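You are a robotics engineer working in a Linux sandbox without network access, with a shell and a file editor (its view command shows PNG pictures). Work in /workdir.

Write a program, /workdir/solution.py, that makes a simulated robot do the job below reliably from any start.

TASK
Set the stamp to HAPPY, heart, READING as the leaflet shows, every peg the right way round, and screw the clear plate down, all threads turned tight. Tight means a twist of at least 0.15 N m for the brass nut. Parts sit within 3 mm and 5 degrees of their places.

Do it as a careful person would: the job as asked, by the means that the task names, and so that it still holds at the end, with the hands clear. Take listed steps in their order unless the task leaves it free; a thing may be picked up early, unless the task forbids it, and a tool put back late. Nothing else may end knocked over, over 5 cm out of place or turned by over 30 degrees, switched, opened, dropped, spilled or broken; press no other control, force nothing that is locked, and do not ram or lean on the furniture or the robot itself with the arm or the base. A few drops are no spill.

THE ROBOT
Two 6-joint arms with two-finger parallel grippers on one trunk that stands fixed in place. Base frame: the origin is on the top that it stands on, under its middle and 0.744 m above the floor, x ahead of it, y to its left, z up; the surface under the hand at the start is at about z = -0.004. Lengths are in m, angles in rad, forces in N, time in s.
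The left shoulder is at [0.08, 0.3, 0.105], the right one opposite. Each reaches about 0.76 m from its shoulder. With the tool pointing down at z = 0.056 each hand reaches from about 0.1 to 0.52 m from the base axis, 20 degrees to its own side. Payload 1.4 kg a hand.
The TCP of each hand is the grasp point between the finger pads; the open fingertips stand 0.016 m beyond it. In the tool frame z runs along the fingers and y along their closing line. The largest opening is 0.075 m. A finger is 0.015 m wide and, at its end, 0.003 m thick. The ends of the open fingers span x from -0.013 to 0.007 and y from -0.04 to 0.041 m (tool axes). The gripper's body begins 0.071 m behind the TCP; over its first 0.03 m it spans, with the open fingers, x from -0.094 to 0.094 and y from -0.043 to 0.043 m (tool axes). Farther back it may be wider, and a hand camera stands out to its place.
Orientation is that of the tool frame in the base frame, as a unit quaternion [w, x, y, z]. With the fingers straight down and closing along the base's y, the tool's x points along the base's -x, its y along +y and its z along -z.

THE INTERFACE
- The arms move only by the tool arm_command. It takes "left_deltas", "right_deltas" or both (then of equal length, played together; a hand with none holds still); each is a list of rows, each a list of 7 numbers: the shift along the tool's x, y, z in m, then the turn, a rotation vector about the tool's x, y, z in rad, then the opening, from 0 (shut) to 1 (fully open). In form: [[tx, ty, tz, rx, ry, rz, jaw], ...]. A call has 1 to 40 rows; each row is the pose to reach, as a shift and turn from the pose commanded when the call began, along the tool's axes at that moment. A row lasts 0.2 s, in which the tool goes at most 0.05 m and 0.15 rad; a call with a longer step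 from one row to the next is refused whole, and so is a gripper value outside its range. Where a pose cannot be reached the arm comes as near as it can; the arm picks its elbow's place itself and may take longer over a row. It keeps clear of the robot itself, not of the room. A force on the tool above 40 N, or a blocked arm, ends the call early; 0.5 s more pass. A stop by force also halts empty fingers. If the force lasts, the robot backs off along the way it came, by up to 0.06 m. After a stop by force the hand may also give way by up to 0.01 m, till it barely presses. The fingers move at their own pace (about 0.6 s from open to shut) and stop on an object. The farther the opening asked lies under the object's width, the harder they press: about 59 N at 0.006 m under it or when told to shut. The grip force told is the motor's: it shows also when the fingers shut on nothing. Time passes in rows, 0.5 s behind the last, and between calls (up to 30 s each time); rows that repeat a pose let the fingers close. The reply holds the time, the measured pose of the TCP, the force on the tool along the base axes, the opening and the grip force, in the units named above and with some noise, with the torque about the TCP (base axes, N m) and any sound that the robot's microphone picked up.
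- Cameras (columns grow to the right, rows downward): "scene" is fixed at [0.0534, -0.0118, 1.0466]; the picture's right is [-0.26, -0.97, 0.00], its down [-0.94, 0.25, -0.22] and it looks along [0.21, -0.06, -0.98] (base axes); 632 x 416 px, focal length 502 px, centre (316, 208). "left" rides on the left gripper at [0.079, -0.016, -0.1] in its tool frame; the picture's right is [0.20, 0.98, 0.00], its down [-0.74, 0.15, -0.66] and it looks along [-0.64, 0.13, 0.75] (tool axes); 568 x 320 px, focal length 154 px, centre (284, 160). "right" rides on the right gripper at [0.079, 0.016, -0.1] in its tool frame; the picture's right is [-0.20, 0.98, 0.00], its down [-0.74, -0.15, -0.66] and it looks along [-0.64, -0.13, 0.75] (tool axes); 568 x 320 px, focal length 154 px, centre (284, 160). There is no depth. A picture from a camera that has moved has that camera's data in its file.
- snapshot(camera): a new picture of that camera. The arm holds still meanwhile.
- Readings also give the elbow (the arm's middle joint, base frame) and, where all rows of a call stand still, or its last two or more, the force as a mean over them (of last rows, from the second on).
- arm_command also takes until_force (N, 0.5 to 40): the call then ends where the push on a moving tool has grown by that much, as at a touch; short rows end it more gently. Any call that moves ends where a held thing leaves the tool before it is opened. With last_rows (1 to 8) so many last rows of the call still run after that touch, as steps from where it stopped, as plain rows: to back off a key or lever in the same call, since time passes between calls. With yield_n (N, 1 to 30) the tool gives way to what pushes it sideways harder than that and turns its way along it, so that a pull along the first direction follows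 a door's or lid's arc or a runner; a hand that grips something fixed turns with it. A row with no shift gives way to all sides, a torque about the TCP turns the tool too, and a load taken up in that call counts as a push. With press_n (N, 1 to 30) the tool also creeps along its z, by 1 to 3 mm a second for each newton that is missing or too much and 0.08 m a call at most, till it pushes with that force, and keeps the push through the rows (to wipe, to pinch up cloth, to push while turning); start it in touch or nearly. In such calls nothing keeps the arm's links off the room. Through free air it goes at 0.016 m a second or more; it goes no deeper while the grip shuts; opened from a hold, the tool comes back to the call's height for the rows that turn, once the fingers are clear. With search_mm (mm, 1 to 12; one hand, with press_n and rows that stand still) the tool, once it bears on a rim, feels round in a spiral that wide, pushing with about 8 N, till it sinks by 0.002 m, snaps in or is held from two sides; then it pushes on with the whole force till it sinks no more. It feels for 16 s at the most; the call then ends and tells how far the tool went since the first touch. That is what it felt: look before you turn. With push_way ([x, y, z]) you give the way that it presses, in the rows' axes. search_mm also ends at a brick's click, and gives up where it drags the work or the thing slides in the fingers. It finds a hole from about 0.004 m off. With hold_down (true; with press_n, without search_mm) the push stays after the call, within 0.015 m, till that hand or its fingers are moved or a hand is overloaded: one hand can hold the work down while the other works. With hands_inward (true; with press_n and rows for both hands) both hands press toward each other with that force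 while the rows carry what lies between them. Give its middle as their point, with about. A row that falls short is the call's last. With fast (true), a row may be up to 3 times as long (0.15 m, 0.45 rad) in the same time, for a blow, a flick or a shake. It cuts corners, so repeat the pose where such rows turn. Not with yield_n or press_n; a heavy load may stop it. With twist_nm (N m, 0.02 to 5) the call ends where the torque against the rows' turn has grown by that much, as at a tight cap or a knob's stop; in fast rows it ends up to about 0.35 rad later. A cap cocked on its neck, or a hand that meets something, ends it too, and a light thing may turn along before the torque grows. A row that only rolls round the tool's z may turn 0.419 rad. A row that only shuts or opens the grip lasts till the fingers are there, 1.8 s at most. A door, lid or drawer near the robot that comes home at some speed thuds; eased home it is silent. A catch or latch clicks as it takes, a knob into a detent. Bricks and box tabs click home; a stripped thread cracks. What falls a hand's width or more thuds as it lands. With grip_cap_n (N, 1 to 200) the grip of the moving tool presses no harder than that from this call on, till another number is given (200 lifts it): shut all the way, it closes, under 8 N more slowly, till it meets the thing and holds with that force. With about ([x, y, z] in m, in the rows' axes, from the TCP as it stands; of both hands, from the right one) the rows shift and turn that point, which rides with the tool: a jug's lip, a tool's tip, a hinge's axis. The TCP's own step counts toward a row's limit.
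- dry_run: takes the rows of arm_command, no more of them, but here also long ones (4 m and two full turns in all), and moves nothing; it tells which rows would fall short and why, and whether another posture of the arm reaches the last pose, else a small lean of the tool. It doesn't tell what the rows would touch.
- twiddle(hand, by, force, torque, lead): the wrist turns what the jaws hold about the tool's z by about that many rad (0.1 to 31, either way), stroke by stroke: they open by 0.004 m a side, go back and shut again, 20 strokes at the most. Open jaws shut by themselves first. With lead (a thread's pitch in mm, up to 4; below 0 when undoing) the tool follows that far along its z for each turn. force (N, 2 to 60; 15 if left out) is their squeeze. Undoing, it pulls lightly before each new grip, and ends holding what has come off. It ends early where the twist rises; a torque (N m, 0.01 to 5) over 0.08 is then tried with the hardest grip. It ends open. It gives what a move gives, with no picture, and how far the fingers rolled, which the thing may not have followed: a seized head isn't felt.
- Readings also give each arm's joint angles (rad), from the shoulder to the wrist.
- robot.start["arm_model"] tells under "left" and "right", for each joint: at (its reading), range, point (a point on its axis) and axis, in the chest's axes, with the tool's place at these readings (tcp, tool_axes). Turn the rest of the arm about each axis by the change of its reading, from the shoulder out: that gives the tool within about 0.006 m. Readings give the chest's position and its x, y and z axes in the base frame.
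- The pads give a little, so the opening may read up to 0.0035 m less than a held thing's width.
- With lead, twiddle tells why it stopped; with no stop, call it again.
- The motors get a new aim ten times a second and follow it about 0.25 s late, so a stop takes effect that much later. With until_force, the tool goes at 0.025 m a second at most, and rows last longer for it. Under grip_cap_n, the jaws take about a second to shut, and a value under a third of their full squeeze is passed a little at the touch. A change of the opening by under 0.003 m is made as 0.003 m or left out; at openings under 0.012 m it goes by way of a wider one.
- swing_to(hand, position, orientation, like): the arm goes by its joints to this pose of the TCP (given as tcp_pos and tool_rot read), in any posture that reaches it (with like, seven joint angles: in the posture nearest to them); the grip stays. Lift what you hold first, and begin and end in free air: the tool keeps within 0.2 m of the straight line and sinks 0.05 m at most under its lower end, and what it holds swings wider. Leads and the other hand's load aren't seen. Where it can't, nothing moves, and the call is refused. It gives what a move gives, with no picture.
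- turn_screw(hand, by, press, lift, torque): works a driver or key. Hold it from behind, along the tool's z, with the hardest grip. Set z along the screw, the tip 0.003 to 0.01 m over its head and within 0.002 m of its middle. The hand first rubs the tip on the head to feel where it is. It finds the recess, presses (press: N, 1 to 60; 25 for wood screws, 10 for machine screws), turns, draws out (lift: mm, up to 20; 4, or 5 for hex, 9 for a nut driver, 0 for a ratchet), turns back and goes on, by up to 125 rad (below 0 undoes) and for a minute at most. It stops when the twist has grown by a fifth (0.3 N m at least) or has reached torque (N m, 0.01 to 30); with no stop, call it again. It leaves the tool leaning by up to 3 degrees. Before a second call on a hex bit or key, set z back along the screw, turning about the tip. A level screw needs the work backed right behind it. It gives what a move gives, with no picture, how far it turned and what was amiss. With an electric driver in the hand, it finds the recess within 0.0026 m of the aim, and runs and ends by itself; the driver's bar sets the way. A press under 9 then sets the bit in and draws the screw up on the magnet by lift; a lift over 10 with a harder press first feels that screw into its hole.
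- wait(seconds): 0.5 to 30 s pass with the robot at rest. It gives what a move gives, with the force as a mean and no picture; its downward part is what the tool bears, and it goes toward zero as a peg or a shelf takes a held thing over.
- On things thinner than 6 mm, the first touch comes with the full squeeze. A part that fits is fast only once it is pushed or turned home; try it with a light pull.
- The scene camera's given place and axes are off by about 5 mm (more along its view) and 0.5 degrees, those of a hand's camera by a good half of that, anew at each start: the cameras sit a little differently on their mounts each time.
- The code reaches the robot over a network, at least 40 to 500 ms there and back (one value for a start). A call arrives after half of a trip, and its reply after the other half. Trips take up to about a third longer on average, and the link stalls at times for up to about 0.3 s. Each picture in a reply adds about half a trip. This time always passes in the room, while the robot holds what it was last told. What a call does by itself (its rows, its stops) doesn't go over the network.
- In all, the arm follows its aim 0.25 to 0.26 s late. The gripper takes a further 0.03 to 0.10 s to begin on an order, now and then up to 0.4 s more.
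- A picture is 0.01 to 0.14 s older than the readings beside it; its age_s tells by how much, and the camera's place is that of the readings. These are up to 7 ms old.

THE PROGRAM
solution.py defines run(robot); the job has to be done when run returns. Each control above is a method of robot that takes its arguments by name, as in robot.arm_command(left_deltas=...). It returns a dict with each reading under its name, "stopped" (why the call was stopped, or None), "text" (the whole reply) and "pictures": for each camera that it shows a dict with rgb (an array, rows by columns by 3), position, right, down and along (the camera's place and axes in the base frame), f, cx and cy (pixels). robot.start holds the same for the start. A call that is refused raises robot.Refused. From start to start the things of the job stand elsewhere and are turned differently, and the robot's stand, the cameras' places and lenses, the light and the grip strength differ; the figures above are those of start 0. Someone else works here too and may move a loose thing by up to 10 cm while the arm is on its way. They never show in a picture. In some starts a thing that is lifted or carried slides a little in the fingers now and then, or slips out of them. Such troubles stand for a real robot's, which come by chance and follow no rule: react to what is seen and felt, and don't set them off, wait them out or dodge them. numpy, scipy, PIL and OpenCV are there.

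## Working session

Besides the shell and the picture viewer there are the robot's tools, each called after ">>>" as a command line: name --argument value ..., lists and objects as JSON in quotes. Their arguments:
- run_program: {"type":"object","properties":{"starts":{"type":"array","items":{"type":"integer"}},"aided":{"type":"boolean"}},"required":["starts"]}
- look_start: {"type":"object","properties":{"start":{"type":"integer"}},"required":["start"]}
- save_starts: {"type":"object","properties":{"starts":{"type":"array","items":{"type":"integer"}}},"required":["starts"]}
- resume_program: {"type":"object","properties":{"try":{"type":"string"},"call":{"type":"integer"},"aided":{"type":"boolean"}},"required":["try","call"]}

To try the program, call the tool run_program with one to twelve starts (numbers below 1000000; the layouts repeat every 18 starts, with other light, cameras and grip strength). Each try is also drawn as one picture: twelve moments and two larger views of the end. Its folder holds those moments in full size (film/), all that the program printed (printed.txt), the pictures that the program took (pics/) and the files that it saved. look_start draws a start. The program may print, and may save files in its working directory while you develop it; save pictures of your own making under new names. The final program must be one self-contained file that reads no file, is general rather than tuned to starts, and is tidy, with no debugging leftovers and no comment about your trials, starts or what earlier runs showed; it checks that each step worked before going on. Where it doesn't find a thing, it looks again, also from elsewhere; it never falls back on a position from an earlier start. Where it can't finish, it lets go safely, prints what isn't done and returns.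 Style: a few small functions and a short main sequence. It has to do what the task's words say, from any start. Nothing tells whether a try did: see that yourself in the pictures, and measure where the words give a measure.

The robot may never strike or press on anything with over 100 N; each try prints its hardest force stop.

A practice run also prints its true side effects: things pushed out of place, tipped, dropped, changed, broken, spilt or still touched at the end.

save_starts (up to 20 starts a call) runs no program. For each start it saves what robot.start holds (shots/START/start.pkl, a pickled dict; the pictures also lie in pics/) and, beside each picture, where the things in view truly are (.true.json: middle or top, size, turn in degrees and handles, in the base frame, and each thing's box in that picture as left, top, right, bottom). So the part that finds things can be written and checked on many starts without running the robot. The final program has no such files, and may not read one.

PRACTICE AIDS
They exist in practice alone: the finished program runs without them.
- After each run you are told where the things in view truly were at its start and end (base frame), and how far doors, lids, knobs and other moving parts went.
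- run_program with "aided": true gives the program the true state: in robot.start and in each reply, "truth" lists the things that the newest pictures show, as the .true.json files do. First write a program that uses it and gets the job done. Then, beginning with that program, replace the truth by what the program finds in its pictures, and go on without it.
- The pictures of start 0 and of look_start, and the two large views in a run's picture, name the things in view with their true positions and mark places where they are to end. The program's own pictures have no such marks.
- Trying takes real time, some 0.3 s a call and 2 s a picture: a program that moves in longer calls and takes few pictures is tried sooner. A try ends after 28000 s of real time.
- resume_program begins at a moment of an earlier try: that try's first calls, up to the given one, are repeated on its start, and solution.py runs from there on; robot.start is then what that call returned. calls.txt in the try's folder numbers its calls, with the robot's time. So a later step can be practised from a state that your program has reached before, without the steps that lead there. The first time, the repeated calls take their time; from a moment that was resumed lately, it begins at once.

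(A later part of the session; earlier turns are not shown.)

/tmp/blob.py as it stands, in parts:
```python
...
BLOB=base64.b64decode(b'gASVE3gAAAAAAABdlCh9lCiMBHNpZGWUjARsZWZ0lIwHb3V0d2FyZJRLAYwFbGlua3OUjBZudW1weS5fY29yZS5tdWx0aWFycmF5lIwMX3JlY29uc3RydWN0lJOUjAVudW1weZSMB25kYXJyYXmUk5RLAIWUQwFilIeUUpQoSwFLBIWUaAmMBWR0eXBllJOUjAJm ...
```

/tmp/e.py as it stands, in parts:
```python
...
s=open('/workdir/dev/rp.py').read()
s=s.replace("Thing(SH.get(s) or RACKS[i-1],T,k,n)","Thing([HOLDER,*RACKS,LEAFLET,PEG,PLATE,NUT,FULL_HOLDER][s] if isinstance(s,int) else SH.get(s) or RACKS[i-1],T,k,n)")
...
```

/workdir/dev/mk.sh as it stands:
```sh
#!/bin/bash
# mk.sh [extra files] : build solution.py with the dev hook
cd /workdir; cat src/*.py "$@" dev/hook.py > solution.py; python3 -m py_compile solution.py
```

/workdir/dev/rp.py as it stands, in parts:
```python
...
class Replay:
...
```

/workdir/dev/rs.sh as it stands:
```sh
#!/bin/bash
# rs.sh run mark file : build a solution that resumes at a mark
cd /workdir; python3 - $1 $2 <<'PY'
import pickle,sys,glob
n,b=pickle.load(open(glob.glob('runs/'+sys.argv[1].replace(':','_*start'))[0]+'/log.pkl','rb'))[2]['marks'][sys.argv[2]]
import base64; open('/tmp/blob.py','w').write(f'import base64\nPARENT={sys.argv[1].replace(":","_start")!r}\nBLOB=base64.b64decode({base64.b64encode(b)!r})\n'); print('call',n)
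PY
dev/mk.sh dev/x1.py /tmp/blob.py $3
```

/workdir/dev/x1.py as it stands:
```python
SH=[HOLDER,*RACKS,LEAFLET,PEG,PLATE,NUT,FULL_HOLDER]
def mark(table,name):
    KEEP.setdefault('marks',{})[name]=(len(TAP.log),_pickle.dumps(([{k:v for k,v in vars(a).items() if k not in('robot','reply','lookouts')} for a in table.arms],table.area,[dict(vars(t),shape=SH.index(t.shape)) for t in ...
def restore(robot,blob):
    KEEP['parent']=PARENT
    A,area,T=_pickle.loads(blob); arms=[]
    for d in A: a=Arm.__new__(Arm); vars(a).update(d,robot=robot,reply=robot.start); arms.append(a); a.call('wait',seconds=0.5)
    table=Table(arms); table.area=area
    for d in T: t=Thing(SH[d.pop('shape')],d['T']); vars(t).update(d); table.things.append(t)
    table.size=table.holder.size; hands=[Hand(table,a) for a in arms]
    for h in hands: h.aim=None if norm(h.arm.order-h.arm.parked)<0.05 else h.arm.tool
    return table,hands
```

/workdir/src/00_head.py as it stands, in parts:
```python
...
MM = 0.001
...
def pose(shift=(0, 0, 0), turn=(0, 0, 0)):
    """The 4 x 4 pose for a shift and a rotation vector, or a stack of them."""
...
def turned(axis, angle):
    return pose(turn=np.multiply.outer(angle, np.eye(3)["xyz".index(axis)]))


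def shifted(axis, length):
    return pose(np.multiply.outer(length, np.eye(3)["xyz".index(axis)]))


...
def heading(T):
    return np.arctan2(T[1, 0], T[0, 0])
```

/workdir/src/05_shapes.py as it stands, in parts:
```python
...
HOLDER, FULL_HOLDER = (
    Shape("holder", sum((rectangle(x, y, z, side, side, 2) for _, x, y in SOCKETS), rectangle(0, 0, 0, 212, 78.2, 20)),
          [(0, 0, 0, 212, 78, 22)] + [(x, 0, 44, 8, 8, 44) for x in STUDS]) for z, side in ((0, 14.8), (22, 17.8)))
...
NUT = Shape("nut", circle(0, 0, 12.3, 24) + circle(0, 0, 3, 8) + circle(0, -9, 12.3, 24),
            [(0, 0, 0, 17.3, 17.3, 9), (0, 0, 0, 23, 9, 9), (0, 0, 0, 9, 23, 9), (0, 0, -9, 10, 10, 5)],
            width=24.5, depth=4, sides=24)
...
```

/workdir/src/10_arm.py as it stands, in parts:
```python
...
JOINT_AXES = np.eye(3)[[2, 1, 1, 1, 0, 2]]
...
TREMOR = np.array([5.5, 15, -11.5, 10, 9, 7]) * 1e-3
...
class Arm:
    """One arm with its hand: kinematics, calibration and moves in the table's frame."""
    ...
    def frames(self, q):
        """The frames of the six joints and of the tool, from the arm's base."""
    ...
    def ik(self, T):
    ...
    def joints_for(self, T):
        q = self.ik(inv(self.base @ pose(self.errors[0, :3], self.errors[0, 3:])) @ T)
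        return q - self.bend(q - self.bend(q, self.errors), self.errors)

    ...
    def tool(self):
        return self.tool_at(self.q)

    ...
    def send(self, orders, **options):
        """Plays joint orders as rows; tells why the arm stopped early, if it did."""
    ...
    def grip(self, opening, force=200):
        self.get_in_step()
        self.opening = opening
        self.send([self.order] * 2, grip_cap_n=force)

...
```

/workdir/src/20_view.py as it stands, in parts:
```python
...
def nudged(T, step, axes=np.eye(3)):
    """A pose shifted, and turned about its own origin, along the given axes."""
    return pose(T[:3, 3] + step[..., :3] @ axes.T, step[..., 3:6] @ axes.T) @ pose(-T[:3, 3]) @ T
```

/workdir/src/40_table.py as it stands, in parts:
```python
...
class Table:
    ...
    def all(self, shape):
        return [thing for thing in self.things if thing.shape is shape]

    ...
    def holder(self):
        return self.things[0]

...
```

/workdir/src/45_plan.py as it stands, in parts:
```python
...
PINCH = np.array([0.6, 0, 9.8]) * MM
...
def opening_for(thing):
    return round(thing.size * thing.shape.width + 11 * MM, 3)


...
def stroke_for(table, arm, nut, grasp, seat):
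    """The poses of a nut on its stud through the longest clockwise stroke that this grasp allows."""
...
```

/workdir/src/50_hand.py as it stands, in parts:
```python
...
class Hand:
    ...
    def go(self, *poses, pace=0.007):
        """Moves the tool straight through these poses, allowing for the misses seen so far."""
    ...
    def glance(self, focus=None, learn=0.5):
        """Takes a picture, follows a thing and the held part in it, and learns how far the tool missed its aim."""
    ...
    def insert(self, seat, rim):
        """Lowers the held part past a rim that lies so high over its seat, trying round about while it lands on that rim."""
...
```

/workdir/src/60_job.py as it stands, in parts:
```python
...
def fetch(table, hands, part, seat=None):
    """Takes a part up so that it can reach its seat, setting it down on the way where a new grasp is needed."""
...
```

```bash
cd /workdir && cat src/35_search.py dev/hook.py dev/rp.py dev/g.py dev/n.sh dev/c8.py dev/c7.py dev/par.sh dev/env.py dev/ed.py
```

```text
# ---------------------------------------------------------------- searching for shapes

def slopes_of(image):
    gx, gy = (cv2.Sobel(image, cv2.CV_32F, *order, scale=0.125) for order in ((1, 0), (0, 1)))
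    return [cv2.transform(a * b, np.ones((1, 3))) for a, b in ((gx, gx), (gx, gy), (gy, gy))]


def edge_field(image, grain):
    """Each pixel's edge direction, by its doubled angle; all edges well above the grain count alike."""
    xx, xy, yy = slopes_of(image)
    return np.dstack([yy - xx, -2 * xy]) / (xx + yy + 6 * grain + 6)[..., None]


def doubled(directions):
    x, y = directions[..., 0], directions[..., 1]
    return np.stack([x * x - y * y, 2 * x * y], -1) / (x * x + y * y + 1e-18)[..., None]


class EdgeMap:
    """The edges on which many views agree, at any level over a part of the table."""

    CELL = 1.25 * MM

    def __init__(self, views, low, high):
        self.low, self.size = np.array(low[:2]), np.int32(np.subtract(high, low)[:2] / self.CELL) // 2 * 2
        self.layers, self.levels, self.explained = [], {}, -1
        spots = (np.mgrid[:440, :440].T - 220) * self.CELL
        for view in views:
            corner, height = pose([*view.T[:2, 3] + spots[0, 0], 0.02]), view.T[2, 3] - 0.02
            weight = view.from_above(np.uint8(view.clear), corner, self.CELL, 440)
            weight = np.float32(weight * height / (height ** 2 + (spots ** 2).sum(2)) ** 2)[..., None]
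            field = edge_field(view.from_above(view.soft(), corner, self.CELL, 440), view.grain)
            self.layers.append((view.T[:3, 3], np.dstack([field * weight, weight])))

    def at(self, millimetres):
        if millimetres not in self.levels:
            total = np.zeros((*self.size[::-1], 3), np.float32)
            for eye, layer in self.layers:
                scale = (eye[2] - millimetres * MM) / (eye[2] - 0.02)
                corner = (eye[:2] - self.low) / self.CELL - 220 * scale
                total += cv2.warpAffine(layer, np.c_[scale * np.eye(2), corner], self.size)
            self.levels[millimetres] = np.float16(total[..., :2] / (total[..., 2:] + 40))
        return np.float32(self.levels[millimetres]) * (self.explained < (millimetres - 3) * MM)

    def explain(self, things):
        """Leaves out the edges that these things account for."""
        spots = self.low + np.mgrid[:self.size[0], :self.size[1]].T * self.CELL
        self.explained = Relief(things).at(spots, 2)[..., None]

    def find(self, shape, size, rest, count, turns):
        """The likeliest poses of a shape that rests as given, at any place and turned by up to so many turns."""
        points, along = apply(rest, size * shape.edges[:, :3]), shape.edges[:, 3:] @ rest[:3, :3].T
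        into, half = blocks_of([Thing(shape, rest, size)])
        covered = (abs(apply(into, points + [0, 0, 5 * MM])) < half[:, None] + MM).all(-1).any(0)
        points, along = (part[~covered & (abs(along[:, 2]) < 0.95)] for part in (points, along))
        radius, level = norm(points[:, :2], axis=1).max(), np.median(points[:, 2]) / MM
        levels = round(level) + 3 * np.int32(np.round((points[:, 2] / MM - level) / 3))
        shrink = 2 if radius > 0.08 else 1
        cell, (columns, rows) = self.CELL * shrink, self.size // shrink
        rim, best, which = int(radius / cell) + 2, np.float32(0), 0
        fields = {level: [np.pad(cv2.resize(part, (columns, rows), interpolation=cv2.INTER_AREA), rim)
                          for part in cv2.split(self.at(level))] for level in set(levels)}
        for angle in np.arange(0, 2 * np.pi * turns, 1.5 * cell / radius):
            score, T = np.zeros((rows, columns), np.float32), turned("z", angle)
            for (x, y, _), weights, level in zip(np.int32(apply(T, points) / cell + rim + 0.5), doubled(apply(T, along)), levels):
                for part, weight in zip(fields[level], weights):
                    cv2.scaleAdd(part[y:y + rows, x:x + columns], weight / len(points), score, score)
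            best, which = np.maximum(score, best), np.where(score > best, angle, which)
        found = sorted(peaks(best, 0.1, 11), key=lambda at: -best[tuple(at)])[:count]
        first = self.low + (cell - self.CELL) / 2
        return [(best[y, x], pose([*first + np.array([x, y]) * cell, 0], [0, 0, which[y, x]]) @ rest) for y, x in found]


def best_views(thing, views, count=12):
    """The views that show most of a thing from nearest."""
    points = thing.place(thing.shape.edges[::3, :3])
    worth = [(sample(np.uint8(view.clear), view.project(points)[None]) / norm(points - view.T[:3, 3], axis=1) ** 2).mean()
             for view in views]
    return [views[i] for i in np.argsort(worth)[::-1][:count] if worth[i] > 0.2 * max(worth)]


def agreement(thing, views, others, poses=None, blur=0):
    """How well the pictures' edges follow a thing's visible edges (up to 1), for each of some poses."""
    poses = thing.T[None] if poses is None else poses
    total, count = np.zeros(len(poses)), 0.1 * len(views) * len(thing.shape.edges) + 1
    for view in views:
        edges = thing.shape.edges[view.sees(thing.place(thing.shape.edges[:, :3]), [thing, *others])]
        if len(edges):
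            pixels, ahead = (view.project(apply(poses, thing.size * edges[:, :3] + k * edges[:, 3:])) for k in (0, 1e-4))
            field = cv2.GaussianBlur(view.field, (0, 0), blur) if blur > 0.5 else view.field
            total += (sample(field, pixels) * doubled(ahead - pixels)).sum((1, 2))
            count += len(edges)
    return total / count


def hole_darkness(nut, views):
    """How much darker a nut's hole looks than the brass round it, from 0 to 1."""
    points = nut.place(np.vstack([[0, 0, -0.5 * MM], circle(0, 0, 7.5, 8)[0][:, :3]]))
    rays = [view.T[:3, 3] - points[0] for view in views]
    shades = [sample(view.rgb, view.project(points)[None])[0].sum(1) + 1
              for view, ray in zip(views, rays) if ray @ nut.T[:3, 2] > 0.45 * norm(ray)]
    return np.clip(2 - 2 * np.median([shade[0] / shade[1:].min() for shade in shades] or 1), 0, 1)


def likeness(peg, before):
    """A measure of how much a peg's label, in another view and for each of some poses, looks as it does in this one."""
    spots = grid(*[np.linspace(-0.41, 0.41, 18) * HEAD * peg.size] * 2, 0)
    shading = np.linalg.qr(np.c_[spots + [0, 0, 1], spots[:, :2] ** 2])[0]

    def pattern(view, poses):
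        shades = np.log(sample(view.white, view.project(apply(poses, spots)), cv2.INTER_CUBIC).clip(0) + 20)
        shades -= shades @ shading @ shading.T
        return shades / (norm(shades, axis=1, keepdims=True) + 1e-6)

    known = pattern(before, peg.T[None])[0]
    return lambda view, poses, _: pattern(view, poses) @ known


def search(thing, rate, rounds=8):
    """Rates many poses round the expected one, in ever narrower spreads; keeps the best and gives its rating."""
    prior = thing.prior
    steps = DICE.normal(size=(600, 6)) * prior.give[:6] * (np.arange(600) > 0)[:, None]
    for left_to_go in range(rounds - 1, -1, -1):
        score = rate(nudged(prior.T, steps, prior.axes), 1.5 * left_to_go / rounds)
        score -= 0.003 * ((steps / prior.give[:6]) ** 2).sum(1)
        best = steps[np.argsort(-score)[:25]]
        thing.T = nudged(prior.T, best[0], prior.axes)
        steps = np.vstack([best, DICE.choice(best, 175) + 0.5 * best.std(0) * DICE.normal(size=(175, 6))])
    return score.max()


def refine(thing, views, others, reaches=(2, 1.5, 1.5), sights=()):
    """Fits a thing to the edges near it and tells how well it then agrees with them."""
    for reach in reaches:
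        adjust([*sights, *(edge_sight(view, thing, others, reach) for view in views)])
    return agreement(thing, views, others)[0]




# ---- development wrapper
import pickle as _pickle, traceback as _tb, time as _time
np.set_printoptions(precision=4, suppress=True, linewidth=200)
class _Tap:
    def __init__(self, robot):
        self._robot, self.Refused, self.start, self.log, self.clock = robot, robot.Refused, robot.start, [], 0
    def __getattr__(self, name):
        def call(**kw):
            try: r = getattr(self._robot, name)(**kw)
            except self.Refused as e:
                self.log.append((name, kw, str(e))); raise
            self.log.append((name, kw, _lean(r))); self.clock = r.get("clock", self.clock); return r
        return call
def _lean(r):
    r = dict(r)
    if r.get("pictures"): r["pictures"] = {c: {k: v for k, v in p.items() if k != "rgb"} for c, p in r["pictures"].items()}
    return r
NOTES = []; KEEP = {}
def note(*a):
    NOTES.append(f"[{len(TAP.log)} {TAP.clock:.0f}s] " + " ".join(str(x) for x in a))
_run = run
def run(robot):
    global TAP
    TAP = _Tap(robot); t0 = _time.process_time()
    try: _run(TAP)
    except Exception: print(_tb.format_exc()[-900:])
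    finally:
        note("cpu", round(_time.process_time() - t0))
        _pickle.dump((_lean(robot.start), TAP.log, KEEP), open("log.pkl", "wb")); open("notes.txt", "w").write("\n".join(NOTES) + "\n")
# offline replay helpers: exec after the solution source
import pickle,glob,json,sys,time,os,types
np.set_printoptions(precision=4, suppress=True, linewidth=200)
class End(BaseException): pass
class Replay:
    class Refused(Exception): pass
    def __init__(s,run):
        s.dir=glob.glob(f'/workdir/runs/{run}')[0]
        s.start,s.log,s.keep=pickle.load(open(s.dir+'/log.pkl','rb')); s.i=0; s.stop=10**9
        files=sorted(glob.glob(s.dir+'/pics/*.png'),key=lambda f:int(os.path.basename(f).split('_')[0]))
        s.files={}; k=len(files)-sum(n=='snapshot' for n,_,_ in s.log)
        if 'parent' in s.keep: s.start=Replay(s.keep['parent']).start
        for i,(n,kw,r) in enumerate(s.log):
            if n=='snapshot': s.files[i]=files[k]; k+=1
    def __getattr__(s,name):
        def call(**kw):
            if s.i>=min(len(s.log),s.stop): raise End
            n,k,r=s.log[s.i]; assert n==name,(s.i,n,name)
            s.i+=1
            if isinstance(r,str): raise s.Refused(r)
            if n=='snapshot': r=dict(r,pictures={c:dict(p,rgb=np.ascontiguousarray(cv2.imread(s.files[s.i-1])[...,::-1])) for c,p in r['pictures'].items()})
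            return r
        return call
def all_views(run,count=10**9):
    """arms and views of a run, without running the program's logic"""
    R=Replay(run); arms={s:Arm(R,s) for s in ('left','right')}; V=[]
    while R.i<len(R.log) and len(V)<count:
        n,kw,r=R.log[R.i]
        side=kw.get('hand') or kw.get('camera') or ('left' if 'left_deltas' in kw else 'right' if 'right_deltas' in kw else None)
        if side not in arms or n=='dry_run' or isinstance(r,str): R.i+=1
        elif n=='snapshot': V.append(arms[side].look()); V[-1].call=R.i
        else: arms[side].call(n)
    return R,list(arms.values()),V
def truth(layout):
    T = {}
    for s in (layout % 18, layout % 18 + 18):
        for f in glob.glob(f'/workdir/shots/{s}/pics/*.true.json'):
            for t in json.load(open(f))['things']:
                if not any(n == t['name'] and np.linalg.norm(np.array(c) - t['centre']) < 0.004 for n, c in T): T[(t['name'], tuple(t['centre']))] = t
    return list(T.values())
def tile(ims, cols):
    ims = list(ims)
    while len(ims) % cols: ims.append(ims[0] * 0)
    return np.vstack([np.hstack(ims[i:i + cols]) for i in range(0, len(ims), cols)])
def save(name, im):
    im = np.clip(im, 0, 255).astype(np.uint8)
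    cv2.imwrite(f'/workdir/v/{name}.png', im[..., ::-1] if im.ndim == 3 else im)
def crop(v,at=None,half=(60,45),s=4,things=(),text='',pts=()):
    c=np.round(v.project(at)) if at is not None and len(at)==3 else np.array(at if at is not None else (284,110))
    o=c-half; M=np.array([[s,0,-s*o[0]],[0,s,-s*o[1]]],float)
    im=cv2.warpAffine(v.rgb,M,(int(2*half[0]*s),int(2*half[1]*s)),flags=cv2.INTER_CUBIC)
    for t in things:
        P=t.place(t.shape.edges[:,:3]); P=P[v.sees(P,things)]
        for u in (v.project(P)-o)*s: cv2.circle(im,tuple(np.int32(np.clip(u,-99,9999).round())),1,(0,255,255),-1)
    for p in pts: cv2.circle(im,tuple(np.int32(np.clip((v.project(p)-o)*s,-99,9999).round())),2,(255,0,255),-1)
    cv2.putText(im,text or str(getattr(v,'call','')),(2,12),0,0.45,(255,255,0),1)
    return im
SURVEYS=sorted((os.path.basename(d) for d in glob.glob('/workdir/runs/00[679]_*')+glob.glob('/workdir/runs/010_*')),key=lambda r:int(r.split('start')[1])%18)
def surveyed(run):
    R,arms,V=all_views(run,54); f=f'/workdir/cache/{run}.pkl'
    if not os.path.exists(f):
        fx,pegs=calibrate(V,grid([.1,.55],[-.65,.65],0)); area=work_area(*fx[1:])
        pickle.dump((area,[a.errors for a in arms],[v.slop for v in V],[[(t.T,t.size,t.name) for t in g] for g in (fx,pegs)],
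                     [[{k:x for k,x in vars(l).items() if k!='view'} for l in v.labels] for v in V]),open(f,'wb'))
    area,E,S,(fx,pg),L=pickle.load(open(f,'rb'))
    for a,e in zip(arms,E): a.errors=e
    for v,s,l in zip(V,S,L): v.slop=s; v.place(); v.__dict__['labels']=[SimpleNamespace(view=v,**d) for d in l]
    return arms,V,area,[Thing(s,T,k) for s,(T,k,n) in zip((HOLDER,*RACKS),fx[:1]+sorted([(T@turned("z",np.pi*(T[1,0]>0)),k,n) for T,k,n in fx[1:]],key=lambda f:-f[0][1,3]))],[Thing(PEG,T,fx[0][1],n) for T,k,n in pg]
def standing(run):
    arms,V,area,fx,lp=surveyed(run); k=fx[0].size; f=f'/workdir/cache/{run}_pegs.pkl'
    if not os.path.exists(f):
        E=EdgeMap(V,area.min(0),area.max(0)); P=[]
        for s,T in sorted((c for lv in (0,MAT_TOP) for c in E.find(PEG,k,shifted('z',(lv+PEG_LENGTH)*k),30,0.5)),key=lambda c:-c[0]):
            if s>0.55 and all(gap(T,p.T)[0]>0.015 for p in P): P.append(Thing(PEG,T,k))
        for p in P:
            p.expect(p.T,[0.003,0.003,0.003,0.01,0.01,0.2]); refine(p,best_views(p,V),fx+P)
        pickle.dump([p.T for p in P],open(f,'wb'))
    return arms,V,area,fx,[Thing(PEG,T,k) for T in pickle.load(open(f,'rb'))]
def named(run,P,fx):
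    """true names and headings of found standing pegs (None where not known)"""
    L=int(run.split('start')[1]); out=[None]*len(P)
    T=[t for t in truth(L) if 'peg' in t['name']]; C=np.array([t['centre'][:2] for t in T]); X=np.array([p.T[:2,3] for p in P])
    for side in (0,1):
        mine=np.flatnonzero((X[:,1]>fx[0].T[1,3])==side)
        d=max((c-x for c in C for x in X[mine] if norm(c-x)<0.03),key=lambda d:np.exp(-(cdist(X[mine]+d,C).min(1)/0.006)**2).sum())
        for i in mine:
            e=norm(C-X[i]-d,axis=1)
            if e.min()<0.013: t=T[e.argmin()]; out[i]=('heart' if 'heart' in t['name'] else t['name'].split()[1].upper(),t)
    return out
def mosaic(V,level,x=(0.05,0.7),y=(-0.75,0.75),cell=0.001,things=()):
    P=np.dstack([*np.meshgrid(np.arange(x[1],x[0],-cell),np.arange(y[1],y[0],-cell),indexing='ij')]); sh=P.shape[:2]
    P=np.c_[P.reshape(-1,2),[level]*(sh[0]*sh[1])]; S=0;W=1e-9
    for v in V:
        u=v.project(P).reshape(*sh,2); w=(sample(np.uint8(v.clear),u)/norm(P-v.T[:3,3],axis=1).reshape(sh)**8)[...,None]
        S=S+w*sample(v.rgb,u); W=W+w
    im=np.uint8(S/W)
    for t in things:
        for p in t.place(t.shape.edges[:,:3]): cv2.circle(im,(int((y[1]-p[1])/cell),int((x[1]-p[0])/cell)),1,(0,255,255),-1)
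    return im
NOTES=[]
def note(*a): NOTES.append(' '.join(map(str,a)))
def tabled(run,fresh=False):
    arms,V,area,fx,lp=surveyed(run); tb=Table(arms); tb.area=area; tb.things=fx; f=f'/workdir/cache/{run}_map.pkl'; tb.size=fx[0].size
    SH=[HOLDER,*RACKS,LEAFLET,PEG,PLATE,NUT]
    if fresh or not os.path.exists(f):
        tb.map(V); pickle.dump([dict(vars(t),shape=SH.index(t.shape)) for t in tb.things],open(f,'wb'))
    tb.things=[]
    for d in pickle.load(open(f,'rb')): t=Thing(SH[d.pop('shape')],d['T']); vars(t).update(d); tb.things.append(t)
    return tb,V
def glances(run):
    """the views of a run's glances, with the things as then believed"""
    R,arms,V=all_views(run); out={}; SH={s.name:s for s in (HOLDER,LEAFLET,PEG,PLATE,NUT)}
    for v in V:
        if v.call in R.keep['views']:
            v.T,v.tool,th,h=R.keep['views'][v.call]; v.things=[Thing([HOLDER,*RACKS,LEAFLET,PEG,PLATE,NUT,FULL_HOLDER][s] if isinstance(s,int) else SH.get(s) or RACKS[i-1],T,k,n) for i,(s,T,k,n) in enumerate(th)]
            v.held=None if h is None else v.things[h]; out[v.call]=v
    return out
from env import *
# g.py run first last [halfwidth halfheight scale z overlay]
G=glances(sys.argv[1].replace(':','_start')); a=[float(x) for x in sys.argv[2:]]; a+=[0,0,36,36,4,25,1][len(a):]
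ims=[crop(v,apply(v.tool,[0,0,a[5]*MM]),(a[2],a[3]),a[4],v.things if a[6] else ()) for c,v in G.items() if a[0]<=c<=a[1]]
save('a',tile(ims,min(len(ims),int(1500//ims[0].shape[1]))))
#!/bin/bash
cat /workdir/runs/$1_*start${2:-*}/notes.txt | sed 's/  */ /g; s/\[ /[/g; s/ \]/]/g; s/\. / /g; s/\.\]/]/g; s/ [0-9]*s\]/]/; s/np.float64//g'
from env import *
for run in SURVEYS[int(sys.argv[1])::2]:
    t0=time.time(); NOTES.clear(); tb,V=tabled(run); L=int(run.split('start')[1])%18; out=''
    def bring(t,goals):
        global out
        out+=' '+t.name[:2]+':'
        for i in range(4):
            try: arm,g,T,last=next_move(tb,t,goals)
            except Trouble: out+='X'; t.T=goals[0] if len(goals) else t.T; return
            out+=arm.side[0]+NOTES[-1].split()[-2].replace('-0.0','').replace('.0','').lstrip('0')
            for X,pts in (t.T,hand_points(0.03)),(T,np.vstack([hand_points(0.03),apply(inv(g),t.hull)])):
                q=arm.joints_for(shifted('z',HOVER)@X@g); n=len(NOTES); route(arm,q,pts,tb.relief(t)); arm.goal=q
                if len(NOTES)>n: out+=f'!{float(NOTES[-1].split()[-1])*1000:.0f}'
            t.T=T
            if last: return
    for a in tb.arms: a.goal=a.parked
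    for p in tb.all(PEG):
        if not p.upright: bring(p,[])
    P=tb.all(PEG)
    for n,x,y in SOCKETS:
        p=next(p for p in P if p.name==n); P.remove(p); bring(p,tb.seats(x,y,22,1+(n in SAME_UPSIDE_DOWN)))
    bring(tb.all(PLATE)[0],tb.seats(0,0,52,2))
    for p,x in zip(tb.all(NUT),STUDS): bring(p,tb.seats(x,0,58,24))
    print(L,out,round(time.time()-t0))
from env import *
for run in SURVEYS[int(sys.argv[1])::2]:
    t=time.time(); NOTES.clear(); tb,V=tabled(run,True); L=int(run.split('start')[1])%18
    f=lambda p:f"{p.score*100:.0f} t{np.degrees(np.arccos(p.T[2,2])):.0f} z{p.T[2,3]/p.size*1000:.0f}"
    P=tb.all(PEG); lf=tb.all(LEAFLET)[0]
    print(L,len(P),f"{min(p.score for p in P if p.upright):.2f}",[p.name+f(p) for p in P if not p.upright],[f(p) for p in tb.all(PLATE)+tb.all(NUT)],lf.T[:2,3].round(2),'rej',[max([n.split()[2][:4] for n in NOTES if s in n],default='') for s in ('peg','plate','nut')],round(time.time()-t))
#!/bin/bash
cd /workdir/dev; (python3 $1 0 $2 $3 > /tmp/a0 2>&1 & python3 $1 1 $2 $3 > /tmp/a1 2>&1; wait); cat /tmp/a0 /tmp/a1 | sed 's/np.float64//g' | sort -n -s -k1,1
import os; os.environ['OMP_NUM_THREADS']=os.environ['OPENBLAS_NUM_THREADS']='1'
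import glob
for _f in sorted(glob.glob('/workdir/src/*.py'))+['/workdir/dev/rp.py']: exec(compile(open(_f).read(),_f,'exec'))
import glob
def sub(prefix,old,new,count=1):
    p=glob.glob(f'/workdir/src/{prefix}*')[0]; s=open(p).read(); assert old in s,(prefix,old); open(p,'w').write(s.replace(old,new) if count==0 else s.replace(old,new,count))
def span(prefix,start,end,new):
    p=glob.glob(f'/workdir/src/{prefix}*')[0]; s=open(p).read(); a=s.index(start); b=s.index(end,a+1) if end else len(s); open(p,'w').write(s[:a]+new+s[b:])
```

View /workdir/start0/pics/000_scene.png

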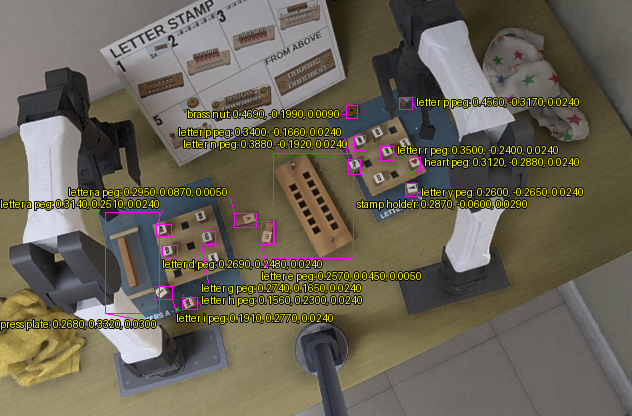

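```bash
cd /workdir && for r in 018 019 020 021 022; do echo == $r; ls runs/${r}_start1; cat runs/${r}_start1/printed.txt | cut -c1-420 | head -40; done
```

```text
== 018
calls.txt
film
film.png
log.pkl
notes.txt
pics
printed.txt
solution.py
Traceback (most recent call last):
  File "solution.py", line 1558, in run
    try: _run(TAP)
         ~~~~^^^^^
  File "solution.py", line 1502, in run
    table = Table([Arm(robot, side) for side in ("left", "right")])
                   ~~~^^^^^^^^^^^^^
  File "solution.py", line 250, in __init__
    self.mount = inv(tool) @ camera_pose(robot.start["pictures"][side])
                                         ~~~~~~~~~~~~~~~~~~~~~~~^^^^^^
KeyError: 'right'

== 019
calls.txt
film
film.png
log.pkl
notes.txt
pics
printed.txt
solution.py
4 [2.8 0.7 4.4] [-0.9, -2.3, -1.3] [0.02, -0.03, -0.03] 0.0231
3 [0.7 0.6 2.5] [-0.2, 0.2, 0.2] [-0.03, 0.01, 0.01] 0.0231
down [-0.3  0.4 -0.8] [0.5, 0.5, 0.4] [0.0, -0.03, 0.0] 0.0231
['clock: 1572.7', 'fingers rolled: 3.665', 'strokes: 2', 'stopped: the grip shut on nothing']
0 [-7.4  3.6 -8.5] [0.2, -0.8, 0.1] [-0.05, -0.01, -0.01] 0.0134
['clock: 1635.9', 'fingers rolled: 2.094', 'strokes: 3']
1 [  2.5   2.6 -17.6] [0.7, 0.7, 0.5] [-0.03, 0.02, 0.03] 0.075
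['clock: 1716.4', 'fingers rolled: 0.035', 'strokes: 3', 'stopped: the arm has no room for the strokes']
2 [ -2.6   4.  -22.4] [-1.6, 0.8, 1.0] [-0.07, 0.02, 0.1] 0.0565
['clock: 1771.0', 'fingers rolled: 0.297', 'strokes: 3', 'stopped: the arm has no room for the strokes']
3 [ -5.2   4.9 -27.2] [0.2, 0.8, -0.3] [-0.08, 0.0, 0.13] 0.0584
== 020
calls.txt
film
film.png
log.pkl
notes.txt
pics
printed.txt
solution.py
41
4 [ 2.5 -0.   4.3] [-0.5, -1.3, -1.3] 0.0 0.0231
3 [0.9 0.1 3.5] [0.0, -0.2, -0.4] 0.01 0.0231
down [-2.2 -0.2 -0.2] [-0.1, -2.0, 0.3] 0.02 0.0231
turn [-0.3 -1.2 -5. ] [-0.2, 1.1, 0.5] 0.0 0.0231
turn [-0.5 -0.4 -5.3] [-1.2, -2.8, -2.4] 0.04 0.0231
turn [ 0.4  0.6 -3.9] [-0.3, -1.5, -1.1] -0.04 0.0231
turn [ 0.5  0.4 -4.9] [0.7, 2.6, 0.8] 0.0 0.0231
pull [1.2 0.1 2.4] [1.6, 2.2, 1.2] 0.02 0.0231
back [ 0.3 -0.  -1.9] [0.8, 1.5, 0.5] -0.01 0.0231
== 021
calls.txt
film
film.png
log.pkl
notes.txt
pics
printed.txt
solution.py
41
in [0.2 0.2 4.4] [0.2, -1.1, -1.2] 0.01 0.0231
down [ 0.2 -0.1  4. ] [0.4, 1.7, 3.0] -0.02 0.0231
turn [-0.3  1.5  3.8] [0.1, 2.8, 3.4] -0.04 0.0231
turn [-2.9  1.1  1.8] [-0.6, -0.2, 1.5] 0.01 0.0231
turn [-0.   3.5 -3.8] [-0.5, -2.5, 0.4] 0.0 0.0231
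turn [ 1.2  5.5 -9.2] [0.1, -1.7, 2.3] 0.01 0.0231
pull [ 0.4  5.3 -8.2] [-0.6, -0.2, 3.5] -0.01 0.0231
back [ 1.6  5.9 -7.8] [0.3, -1.4, 4.1] 0.02 0.0231
== 022
calls.txt
film
film.png
log.pkl
notes.txt
pics
printed.txt
solution.py
in [0.8, 1.3, 2.1] 0.03 0.0229 clock: 1518.1 [-0.   0.8  4.7] 179.9
0 [0.9, 0.7, 1.2] 0.02 0.0748 clock: 1582.8 fingers rolled: 3.211 strokes: 5 [ 1.4 -1.2 -2.1] -179.2
1 [-0.2, -0.3, 0.1] 0.01 0.0748 clock: 1662.1 fingers rolled: 0.122 strokes: 2 [-6.   1.4  4.1] 176.3
2 [-0.5, 1.5, 3.5] 0.13 0.0132 clock: 1736.1 fingers rolled: 0.087 strokes: 2 stopped: the grip shut on nothing        ~~~~^^^^^
  File "solution.py", line 1560, in run
    r=a.call('twiddle',hand=a.side,by=6.3,force=15,torque=0.25,lead=1); show(i)
                                                                        ~~~~^^^
  File "solution.py", line 1557, in show
    print(w,a.reply[a.side+'_force'],a.reply[a.side+'_ft_torque'][2],a.width,*extra(a.reply),end=' '); hand.glance(H,learn); print(((inv(H.T@S[0])@hand.view.tool@hand.hold)[:3,3]*1000).round(1),np.degrees(heading(H.T)).round(1))
                                                                                                       ~~~~~~~~~~~^^^^^^^^^
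  File "solution.py", line 1299, in glance
    if not focus or self.see(focus) < 1.5 * MM:
                    ~~~~~~~~^^^^^^^
  File "solution.py", line 1350, in see
    raise Trouble(f"the {thing.name} is no longer where it was")
<run_path>.Trouble: the holder is no longer where it was
```

```bash
cd /workdir/dev && cat > f1.py <<'E'
from env import *
def series(run):
    R=Replay(run); arms={s:Arm(R,s) for s in ('left','right')}; cmd={}; out=[]
    for i,(n,kw,r) in enumerate(R.log):
        if isinstance(r,str) or n in('snapshot','dry_run'): continue
        side=kw.get('hand') or ('left' if 'left_deltas' in kw else 'right')
        a=arms[side]
        if n=='swing_to':
            w,*x=kw['orientation']; cmd[side]=pose(kw['position'],Rotation.from_quat([*x,w]).as_rotvec())
        elif n=='arm_command' and side in cmd and not any(k in kw for k in('press_n','search_mm')):
            row=kw[side+'_deltas'][-1]; cmd[side]=cmd[side]@pose(row[:3],row[3:6])
        else: cmd.pop(side,None)
        if r['stopped']: cmd={}
        if side in cmd:
            w,*x=r[side+'_tool_rot']; T=pose(r[side+'_tcp_pos'],Rotation.from_quat([*x,w]).as_rotvec())
            q=a.ik(inv(a.base)@T); o=a.ik(inv(a.base)@cmd[side]); *F,tool=a.frames(q)
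            ax=np.array([f[:3,:3]@b for f,b in zip(F,JOINT_AXES)]); J=np.c_[np.cross(ax,[tool[:3,3]-f[:3,3] for f in F]),ax]
            out.append((side,i,o-q,J@np.r_[r[side+'_force'],r[side+'_ft_torque']],q))
    return out
if __name__=='__main__':
  for run in '017_start1','017_start2','017_start10','017_start6','017_start8':
    S=series(run)
    for side in 'left','right':
        D=np.array([s[2] for s in S if s[0]==side]); t=np.array([s[3] for s in S if s[0]==side]); ok=abs(D).max(1)<0.06; D=D[ok]; t=t[ok]
        print(run,side,len(D),'K',np.array([np.polyfit(D[:,j],t[:,j],1)[0] for j in range(6)]).round(1),'r',np.array([np.corrcoef(D[:,j],t[:,j])[0,1] for j in range(6)]).round(2),'\n   lag pct',(np.percentile(D,[3,50,97],axis=0)*1000).round().tolist(),'tau',np.percentile(t,[3,50,97],axis=0).round(2).tolist())
E
python3 f1.py
```

```text
017_start1 left 199 K [-15.7   8.4 -59.8  -1.8  -1.5  -0.7] r [-0.22  0.21 -0.68 -0.03 -0.07 -0.05] 
   lag pct [[-7.0, -15.0, -15.0, -15.0, -10.0, -9.0], [-1.0, 0.0, -2.0, -0.0, -0.0, -0.0], [5.0, 16.0, 12.0, 13.0, 9.0, 8.0]] tau [[-0.43, -0.66, -1.06, -0.72, -0.18, -0.15], [0.0, 0.0, 0.06, 0.05, 0.0, -0.01], [0.32, 0.64, 1.2, 0.83, 0.18, 0.1]]
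017_start1 right 130 K [ -8.7   9.4 -53.7  19.1  -2.9  -2.4] r [-0.13  0.23 -0.59  0.25 -0.19 -0.14] 
   lag pct [[-7.0, -12.0, -17.0, -10.0, -13.0, -8.0], [-0.0, -0.0, -1.0, -1.0, -0.0, -0.0], [6.0, 17.0, 10.0, 12.0, 11.0, 8.0]] tau [[-0.41, -0.76, -0.99, -0.59, -0.15, -0.13], [-0.02, 0.0, 0.03, 0.06, 0.01, -0.0], [0.37, 0.54, 1.22, 0.94, 0.18, 0.15]]
017_start2 left 127 K [ -9.5  15.1 -51.6 -18.2  -2.5  -1.1] r [-0.15  0.52 -0.65 -0.31 -0.16 -0.09] 
   lag pct [[-7.0, -16.0, -19.0, -16.0, -12.0, -11.0], [-1.0, -1.0, 0.0, -2.0, -0.0, -1.0], [6.0, 18.0, 15.0, 14.0, 11.0, 12.0]] tau [[-0.44, -0.38, -0.99, -0.72, -0.21, -0.14], [0.02, 0.03, 0.06, 0.03, -0.01, 0.01], [0.38, 0.7, 1.44, 1.06, 0.21, 0.16]]
017_start2 right 334 K [-17.3  -1.7 -42.    8.5  -0.8  -4.1] r [-0.24 -0.03 -0.48  0.13 -0.04 -0.32] 
   lag pct [[-7.0, -13.0, -16.0, -12.0, -11.0, -11.0], [0.0, -1.0, 0.0, -1.0, -0.0, 1.0], [6.0, 17.0, 12.0, 14.0, 8.0, 11.0]] tau [[-0.43, -0.93, -1.05, -0.64, -0.18, -0.13], [0.03, 0.05, 0.16, 0.13, -0.01, -0.01], [0.44, 0.73, 1.27, 0.98, 0.18, 0.16]]
017_start10 left 207 K [-13.6  12.6 -34.8  10.1  -4.   -3.8] r [-0.19  0.32 -0.5   0.17 -0.24 -0.24] 
   lag pct [[-8.0, -17.0, -22.0, -16.0, -11.0, -12.0], [-1.0, 0.0, -3.0, 1.0, -1.0, 0.0], [7.0, 20.0, 16.0, 17.0, 12.0, 13.0]] tau [[-0.53, -0.64, -1.13, -0.84, -0.19, -0.15], [0.01, 0.11, 0.24, 0.17, 0.0, -0.01], [0.52, 0.95, 1.46, 1.15, 0.19, 0.21]]
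017_start10 right 246 K [ -9.5   8.7 -38.1   3.1  -1.4  -1.7] r [-0.17  0.25 -0.56  0.06 -0.09 -0.16] 
   lag pct [[-6.0, -15.0, -20.0, -16.0, -12.0, -12.0], [-0.0, -1.0, -1.0, 0.0, -0.0, 0.0], [8.0, 18.0, 13.0, 16.0, 13.0, 13.0]] tau [[-0.39, -0.6, -0.94, -0.59, -0.2, -0.13], [0.02, 0.02, 0.01, 0.02, -0.01, -0.0], [0.4, 0.6, 1.11, 0.78, 0.18, 0.14]]
017_start6 left 166 K [-19.5  19.6 -48.7   7.4  -1.3  -2.7] r [-0.33  0.64 -0.68  0.1  -0.12 -0.21] 
   lag pct [[-11.0, -23.0, -22.0, -17.0, -16.0, -17.0], [-3.0, -3.0, 1.0, -1.0, -3.0, -5.0], [8.0, 19.0, 20.0, 15.0, 12.0, 11.0]] tau [[-0.55, -0.53, -1.22, -0.95, -0.19, -0.18], [-0.0, -0.01, -0.13, -0.08, -0.0, 0.02], [0.58, 0.89, 1.74, 1.23, 0.19, 0.21]]
017_start6 right 523 K [ -5.6   1.6 -47.    2.7  -0.5  -3.3] r [-0.07  0.04 -0.56  0.05 -0.04 -0.27] 
   lag pct [[-5.0, -14.0, -16.0, -14.0, -11.0, -10.0], [-0.0, -1.0, -2.0, -0.0, -0.0, 1.0], [6.0, 17.0, 11.0, 12.0, 12.0, 10.0]] tau [[-0.39, -0.7, -0.92, -0.6, -0.18, -0.12], [0.02, 0.05, 0.1, 0.07, -0.01, -0.0], [0.43, 0.65, 1.24, 0.91, 0.17, 0.13]]
017_start8 left 354 K [-16.7   4.4 -29.    2.6  -1.   -3.5] r [-0.28  0.11 -0.41  0.04 -0.06 -0.24] 
   lag pct [[-9.0, -18.0, -22.0, -15.0, -12.0, -12.0], [-1.0, 0.0, -2.0, 1.0, -1.0, -0.0], [9.0, 20.0, 14.0, 18.0, 10.0, 9.0]] tau [[-0.44, -0.57, -1.0, -0.79, -0.2, -0.16], [0.02, 0.1, 0.15, 0.08, -0.0, -0.0], [0.51, 0.86, 1.29, 0.97, 0.23, 0.14]]
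017_start8 right 245 K [-17.3  10.7 -35.1   6.2  -1.1  -4.7] r [-0.34  0.34 -0.5   0.09 -0.07 -0.34] 
   lag pct [[-10.0, -20.0, -24.0, -13.0, -12.0, -12.0], [-0.0, -1.0, -1.0, -1.0, -1.0, -0.0], [9.0, 21.0, 15.0, 16.0, 12.0, 12.0]] tau [[-0.54, -0.56, -1.18, -0.86, -0.21, -0.17], [-0.02, 0.08, 0.11, 0.08, 0.0, -0.01], [0.42, 0.72, 1.42, 1.04, 0.21, 0.16]]
```

```bash
cd /workdir/dev && cat > f2.py <<'E'
from f1 import *
S=[]
for d in sorted(glob.glob('/workdir/runs/01[1-7]_*')):
    try: S+=[s+(os.path.basename(d),) for s in series(os.path.basename(d))]
    except Exception as e: print(d,e)
B=[s for s in S if abs(s[3][1])>1.8 and abs(s[2]).max()<0.2]
print(len(B))
for s in sorted(B,key=lambda s:-abs(s[3][1]))[:30]: print(s[5],s[0],s[1],(s[2]*1000).round(),s[3].round(2))
a=Arm(Replay('017_start1'),'left'); print(a.links,a.tip,a.low,a.high)
E
python3 f2.py
```

```text
34
013_start12 left 379 [  6.  76.  66. -90. -52.   8.] [-0.18 -6.86 -5.48  0.61  0.66 -0.08]
013_start12 left 375 [  5.  75.  68. -94. -50.   8.] [-0.24 -6.75 -5.44  0.56  0.7  -0.07]
013_start12 left 359 [ -1.  79.  65. -90. -24.   2.] [ 0.   -6.69 -5.41  0.53  0.4  -0.06]
013_start12 left 381 [  5.  75.  68. -91. -54.   8.] [-0.3  -6.61 -5.32  0.57  0.72 -0.09]
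013_start12 left 357 [ -4.  77.  66. -93. -16.   8.] [ 0.3  -6.6  -5.44  0.44  0.23  0.02]
013_start12 left 369 [  3.  78.  64. -94. -50.   9.] [ 0.12 -6.57 -5.45  0.4   0.46 -0.07]
013_start12 left 363 [  6.  80.  63. -91. -29.   9.] [-0.21 -6.56 -5.3   0.51  0.6  -0.12]
013_start12 left 377 [  6.  74.  69. -94. -51.   4.] [-0.58 -6.43 -5.04  0.63  0.86 -0.13]
013_start12 left 373 [  5.  77.  65. -94. -51.   9.] [ 0.02 -6.35 -4.95  0.63  0.55 -0.03]
013_start12 left 383 [  5.  80.  63. -85. -54.   9.] [-0.12 -6.15 -4.46  0.93  0.57 -0.02]
013_start12 left 361 [  4.  80.  65. -91. -24.   4.] [-0.25 -6.15 -4.69  0.77  0.54 -0.05]
013_start12 left 367 [  3.  79.  63. -92. -45.   9.] [-0.21 -5.83 -4.37  0.76  0.56 -0.06]
013_start12 left 365 [  5.  76.  67. -96. -36.  10.] [-0.09 -5.82 -4.41  0.76  0.48 -0.05]
013_start12 left 371 [  2.  74.  68. -97. -52.   8.] [-0.18 -5.48 -4.07  0.77  0.54 -0.04]
013_start12 left 331 [  -2.   47.   53. -112.  -24.  -12.] [ 0.36 -5.06 -4.2   0.66  0.33  0.04]
013_start12 left 355 [ -5.  33.  41. -46. -12.   7.] [-0.07 -3.6  -3.04  0.15  0.25 -0.05]
013_start12 left 333 [ -9.  32.  25. -43.   3. -18.] [ 0.57 -3.56 -3.05  0.17  0.05  0.08]
012_start12 left 147 [  1.  22.  35. -42.   6.   3.] [-0.31 -2.8  -2.62  0.22 -0.13  0.03]
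012_start12 left 141 [ -3.  22.  33. -48.  -4.  -3.] [-0.35 -2.56 -2.79 -0.13 -0.04  0.07]
012_start12 left 149 [ -2.  24.  32. -38.  -5.  -2.] [-0.22 -2.48 -2.44  0.1  -0.16  0.06]
012_start12 left 155 [  3.  24.  39. -42.  -8.  -3.] [-0.76 -2.46 -2.48  0.02 -0.17  0.06]
013_start12 left 329 [ -1.  26.  21. -57. -20.   5.] [-0.06 -2.44 -1.85  0.52  0.28  0.01]
012_start12 left 159 [  6.  37.  29. -46.  -4.  -1.] [-0.6  -2.33 -1.18  1.03 -0.18 -0.06]
013_start12 left 284 [ -0.  18.  16. -17.   2.   3.] [ 0.19 -2.2  -2.04 -0.33 -0.15 -0.  ]
012_start12 left 163 [  8.  25.  36. -54.   2.   3.] [-1.02 -2.14 -2.05  0.22 -0.25  0.06]
012_start12 left 151 [ -1.  31.  31. -39.  -7.  -6.] [-0.38 -2.1  -1.78  0.36 -0.21  0.07]
012_start12 left 143 [ -0.  21.  35. -43.   6.   0.] [-0.09 -2.07 -2.11 -0.02 -0.22  0.07]
013_start12 left 248 [  3.  18.  17. -22.  -2.  -2.] [-0.39 -2.01 -2.12 -0.43  0.05 -0.02]
013_start12 left 242 [  2.  14.  24. -33.  -6.   1.] [ 0.04 -2.01 -1.89 -0.23 -0.12  0.05]
012_start12 left 161 [ 10.  32.  32. -49.  -0.   7.] [-0.77 -1.96 -1.65  0.37 -0.25  0.03]
[0.02   0.264  0.2523 0.0741] [ 0.044  -0.      0.1663] [-3.0194 -1.536  -0.2053 -1.2955 -1.5358 -2.0595] [2.5831 2.0594 2.8141 1.7763 1.536  2.0595]
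```

```bash
cd /workdir && cat > dev/x3.py <<'E'
STIFFNESS=np.array([80,80,80,10,10,10.])
def levers(a,q):
    *joints,tool=a.frames(q)
    return np.stack([np.cross(F[...,:3,:3]@b,tool[...,:3,3]-F[...,:3,3])[...,2] for F,b in zip(joints,JOINT_AXES)],-1)
def extra(r): return [l for l in r['text'].split('\n') if l[:4] not in ('left', 'righ', 'ches','cloc')]
def run(robot):
    table,hands=restore(robot,BLOB); table.holder.shape=FULL_HOLDER
    nut=table.all(NUT)[0]
    hand,seat=fetch(table,hands,nut,(88.5,0,44,24)); a=hand.arm; H=table.holder
    grasp=inv(hand.hold)
    S=inv(H.T)@stroke_for(table,a,nut,grasp,seat); S=S[3:-3][:31]
    hand.insert(H.T@S[0],14*MM*table.size); H0=H.T.copy()
    def show(w,learn=0):
        print(w,a.reply[a.side+'_force'],a.reply[a.side+'_ft_torque'][2],round((a.order-a.motors)[5]*1000),*extra(a.reply),end=' '); hand.glance(H,learn)
        D=inv(H.T@S[0])@hand.view.tool@inv(grasp)
        print((D[:3,3]*1000).round(1),round(np.degrees(np.arccos(D[2,2])),1),'H',((H.T-H0)[:2,3]*1000).round(1),np.degrees(heading(inv(H0)@H.T)).round(1))
    show('in'); hand.held=None; nut.seated=True
    for stroke in range(9):
        tools=H.T@S[0]@turned('z',-np.radians(np.arange(0,181,3)))@grasp
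        q=a.joints_for(np.array([nudged(T,hand.bias) for T in tools]))
        lead=-6*levers(a,q)/STIFFNESS; orders=q+lead+abs(TREMOR)*np.tanh(np.gradient(q,axis=0)/0.002)
        a.send(np.linspace(a.order,orders[0],4)); stopped=None
        for i in range(0,60,20):
            stopped=a.send(orders[i+1:i+21],twist_nm=0.12); hand.aim=tools[i+20]
            show(f'{stroke}.{i}')
            if stopped or abs(heading(inv(H0)@H.T))>0.25: break
        else:
            a.send(np.linspace(a.order,q[-1],4))
            a.grip(opening_for(nut))
            grasp=shifted('z',-NUT.depth)@turned('z',heading(grasp)+np.pi)@turned('y',np.pi)@pose(-PINCH)
            hand.go(*(shifted('z',0.008)@H.T@S[::-1]@grasp),shifted('z',0.002)@H.T@S[0]@grasp); hand.glance(H,0.5)
            a.grip(0,40)
            continue
        break
E
dev/rs.sh 017:1 plate dev/x3.py
```

```text
call 582
```

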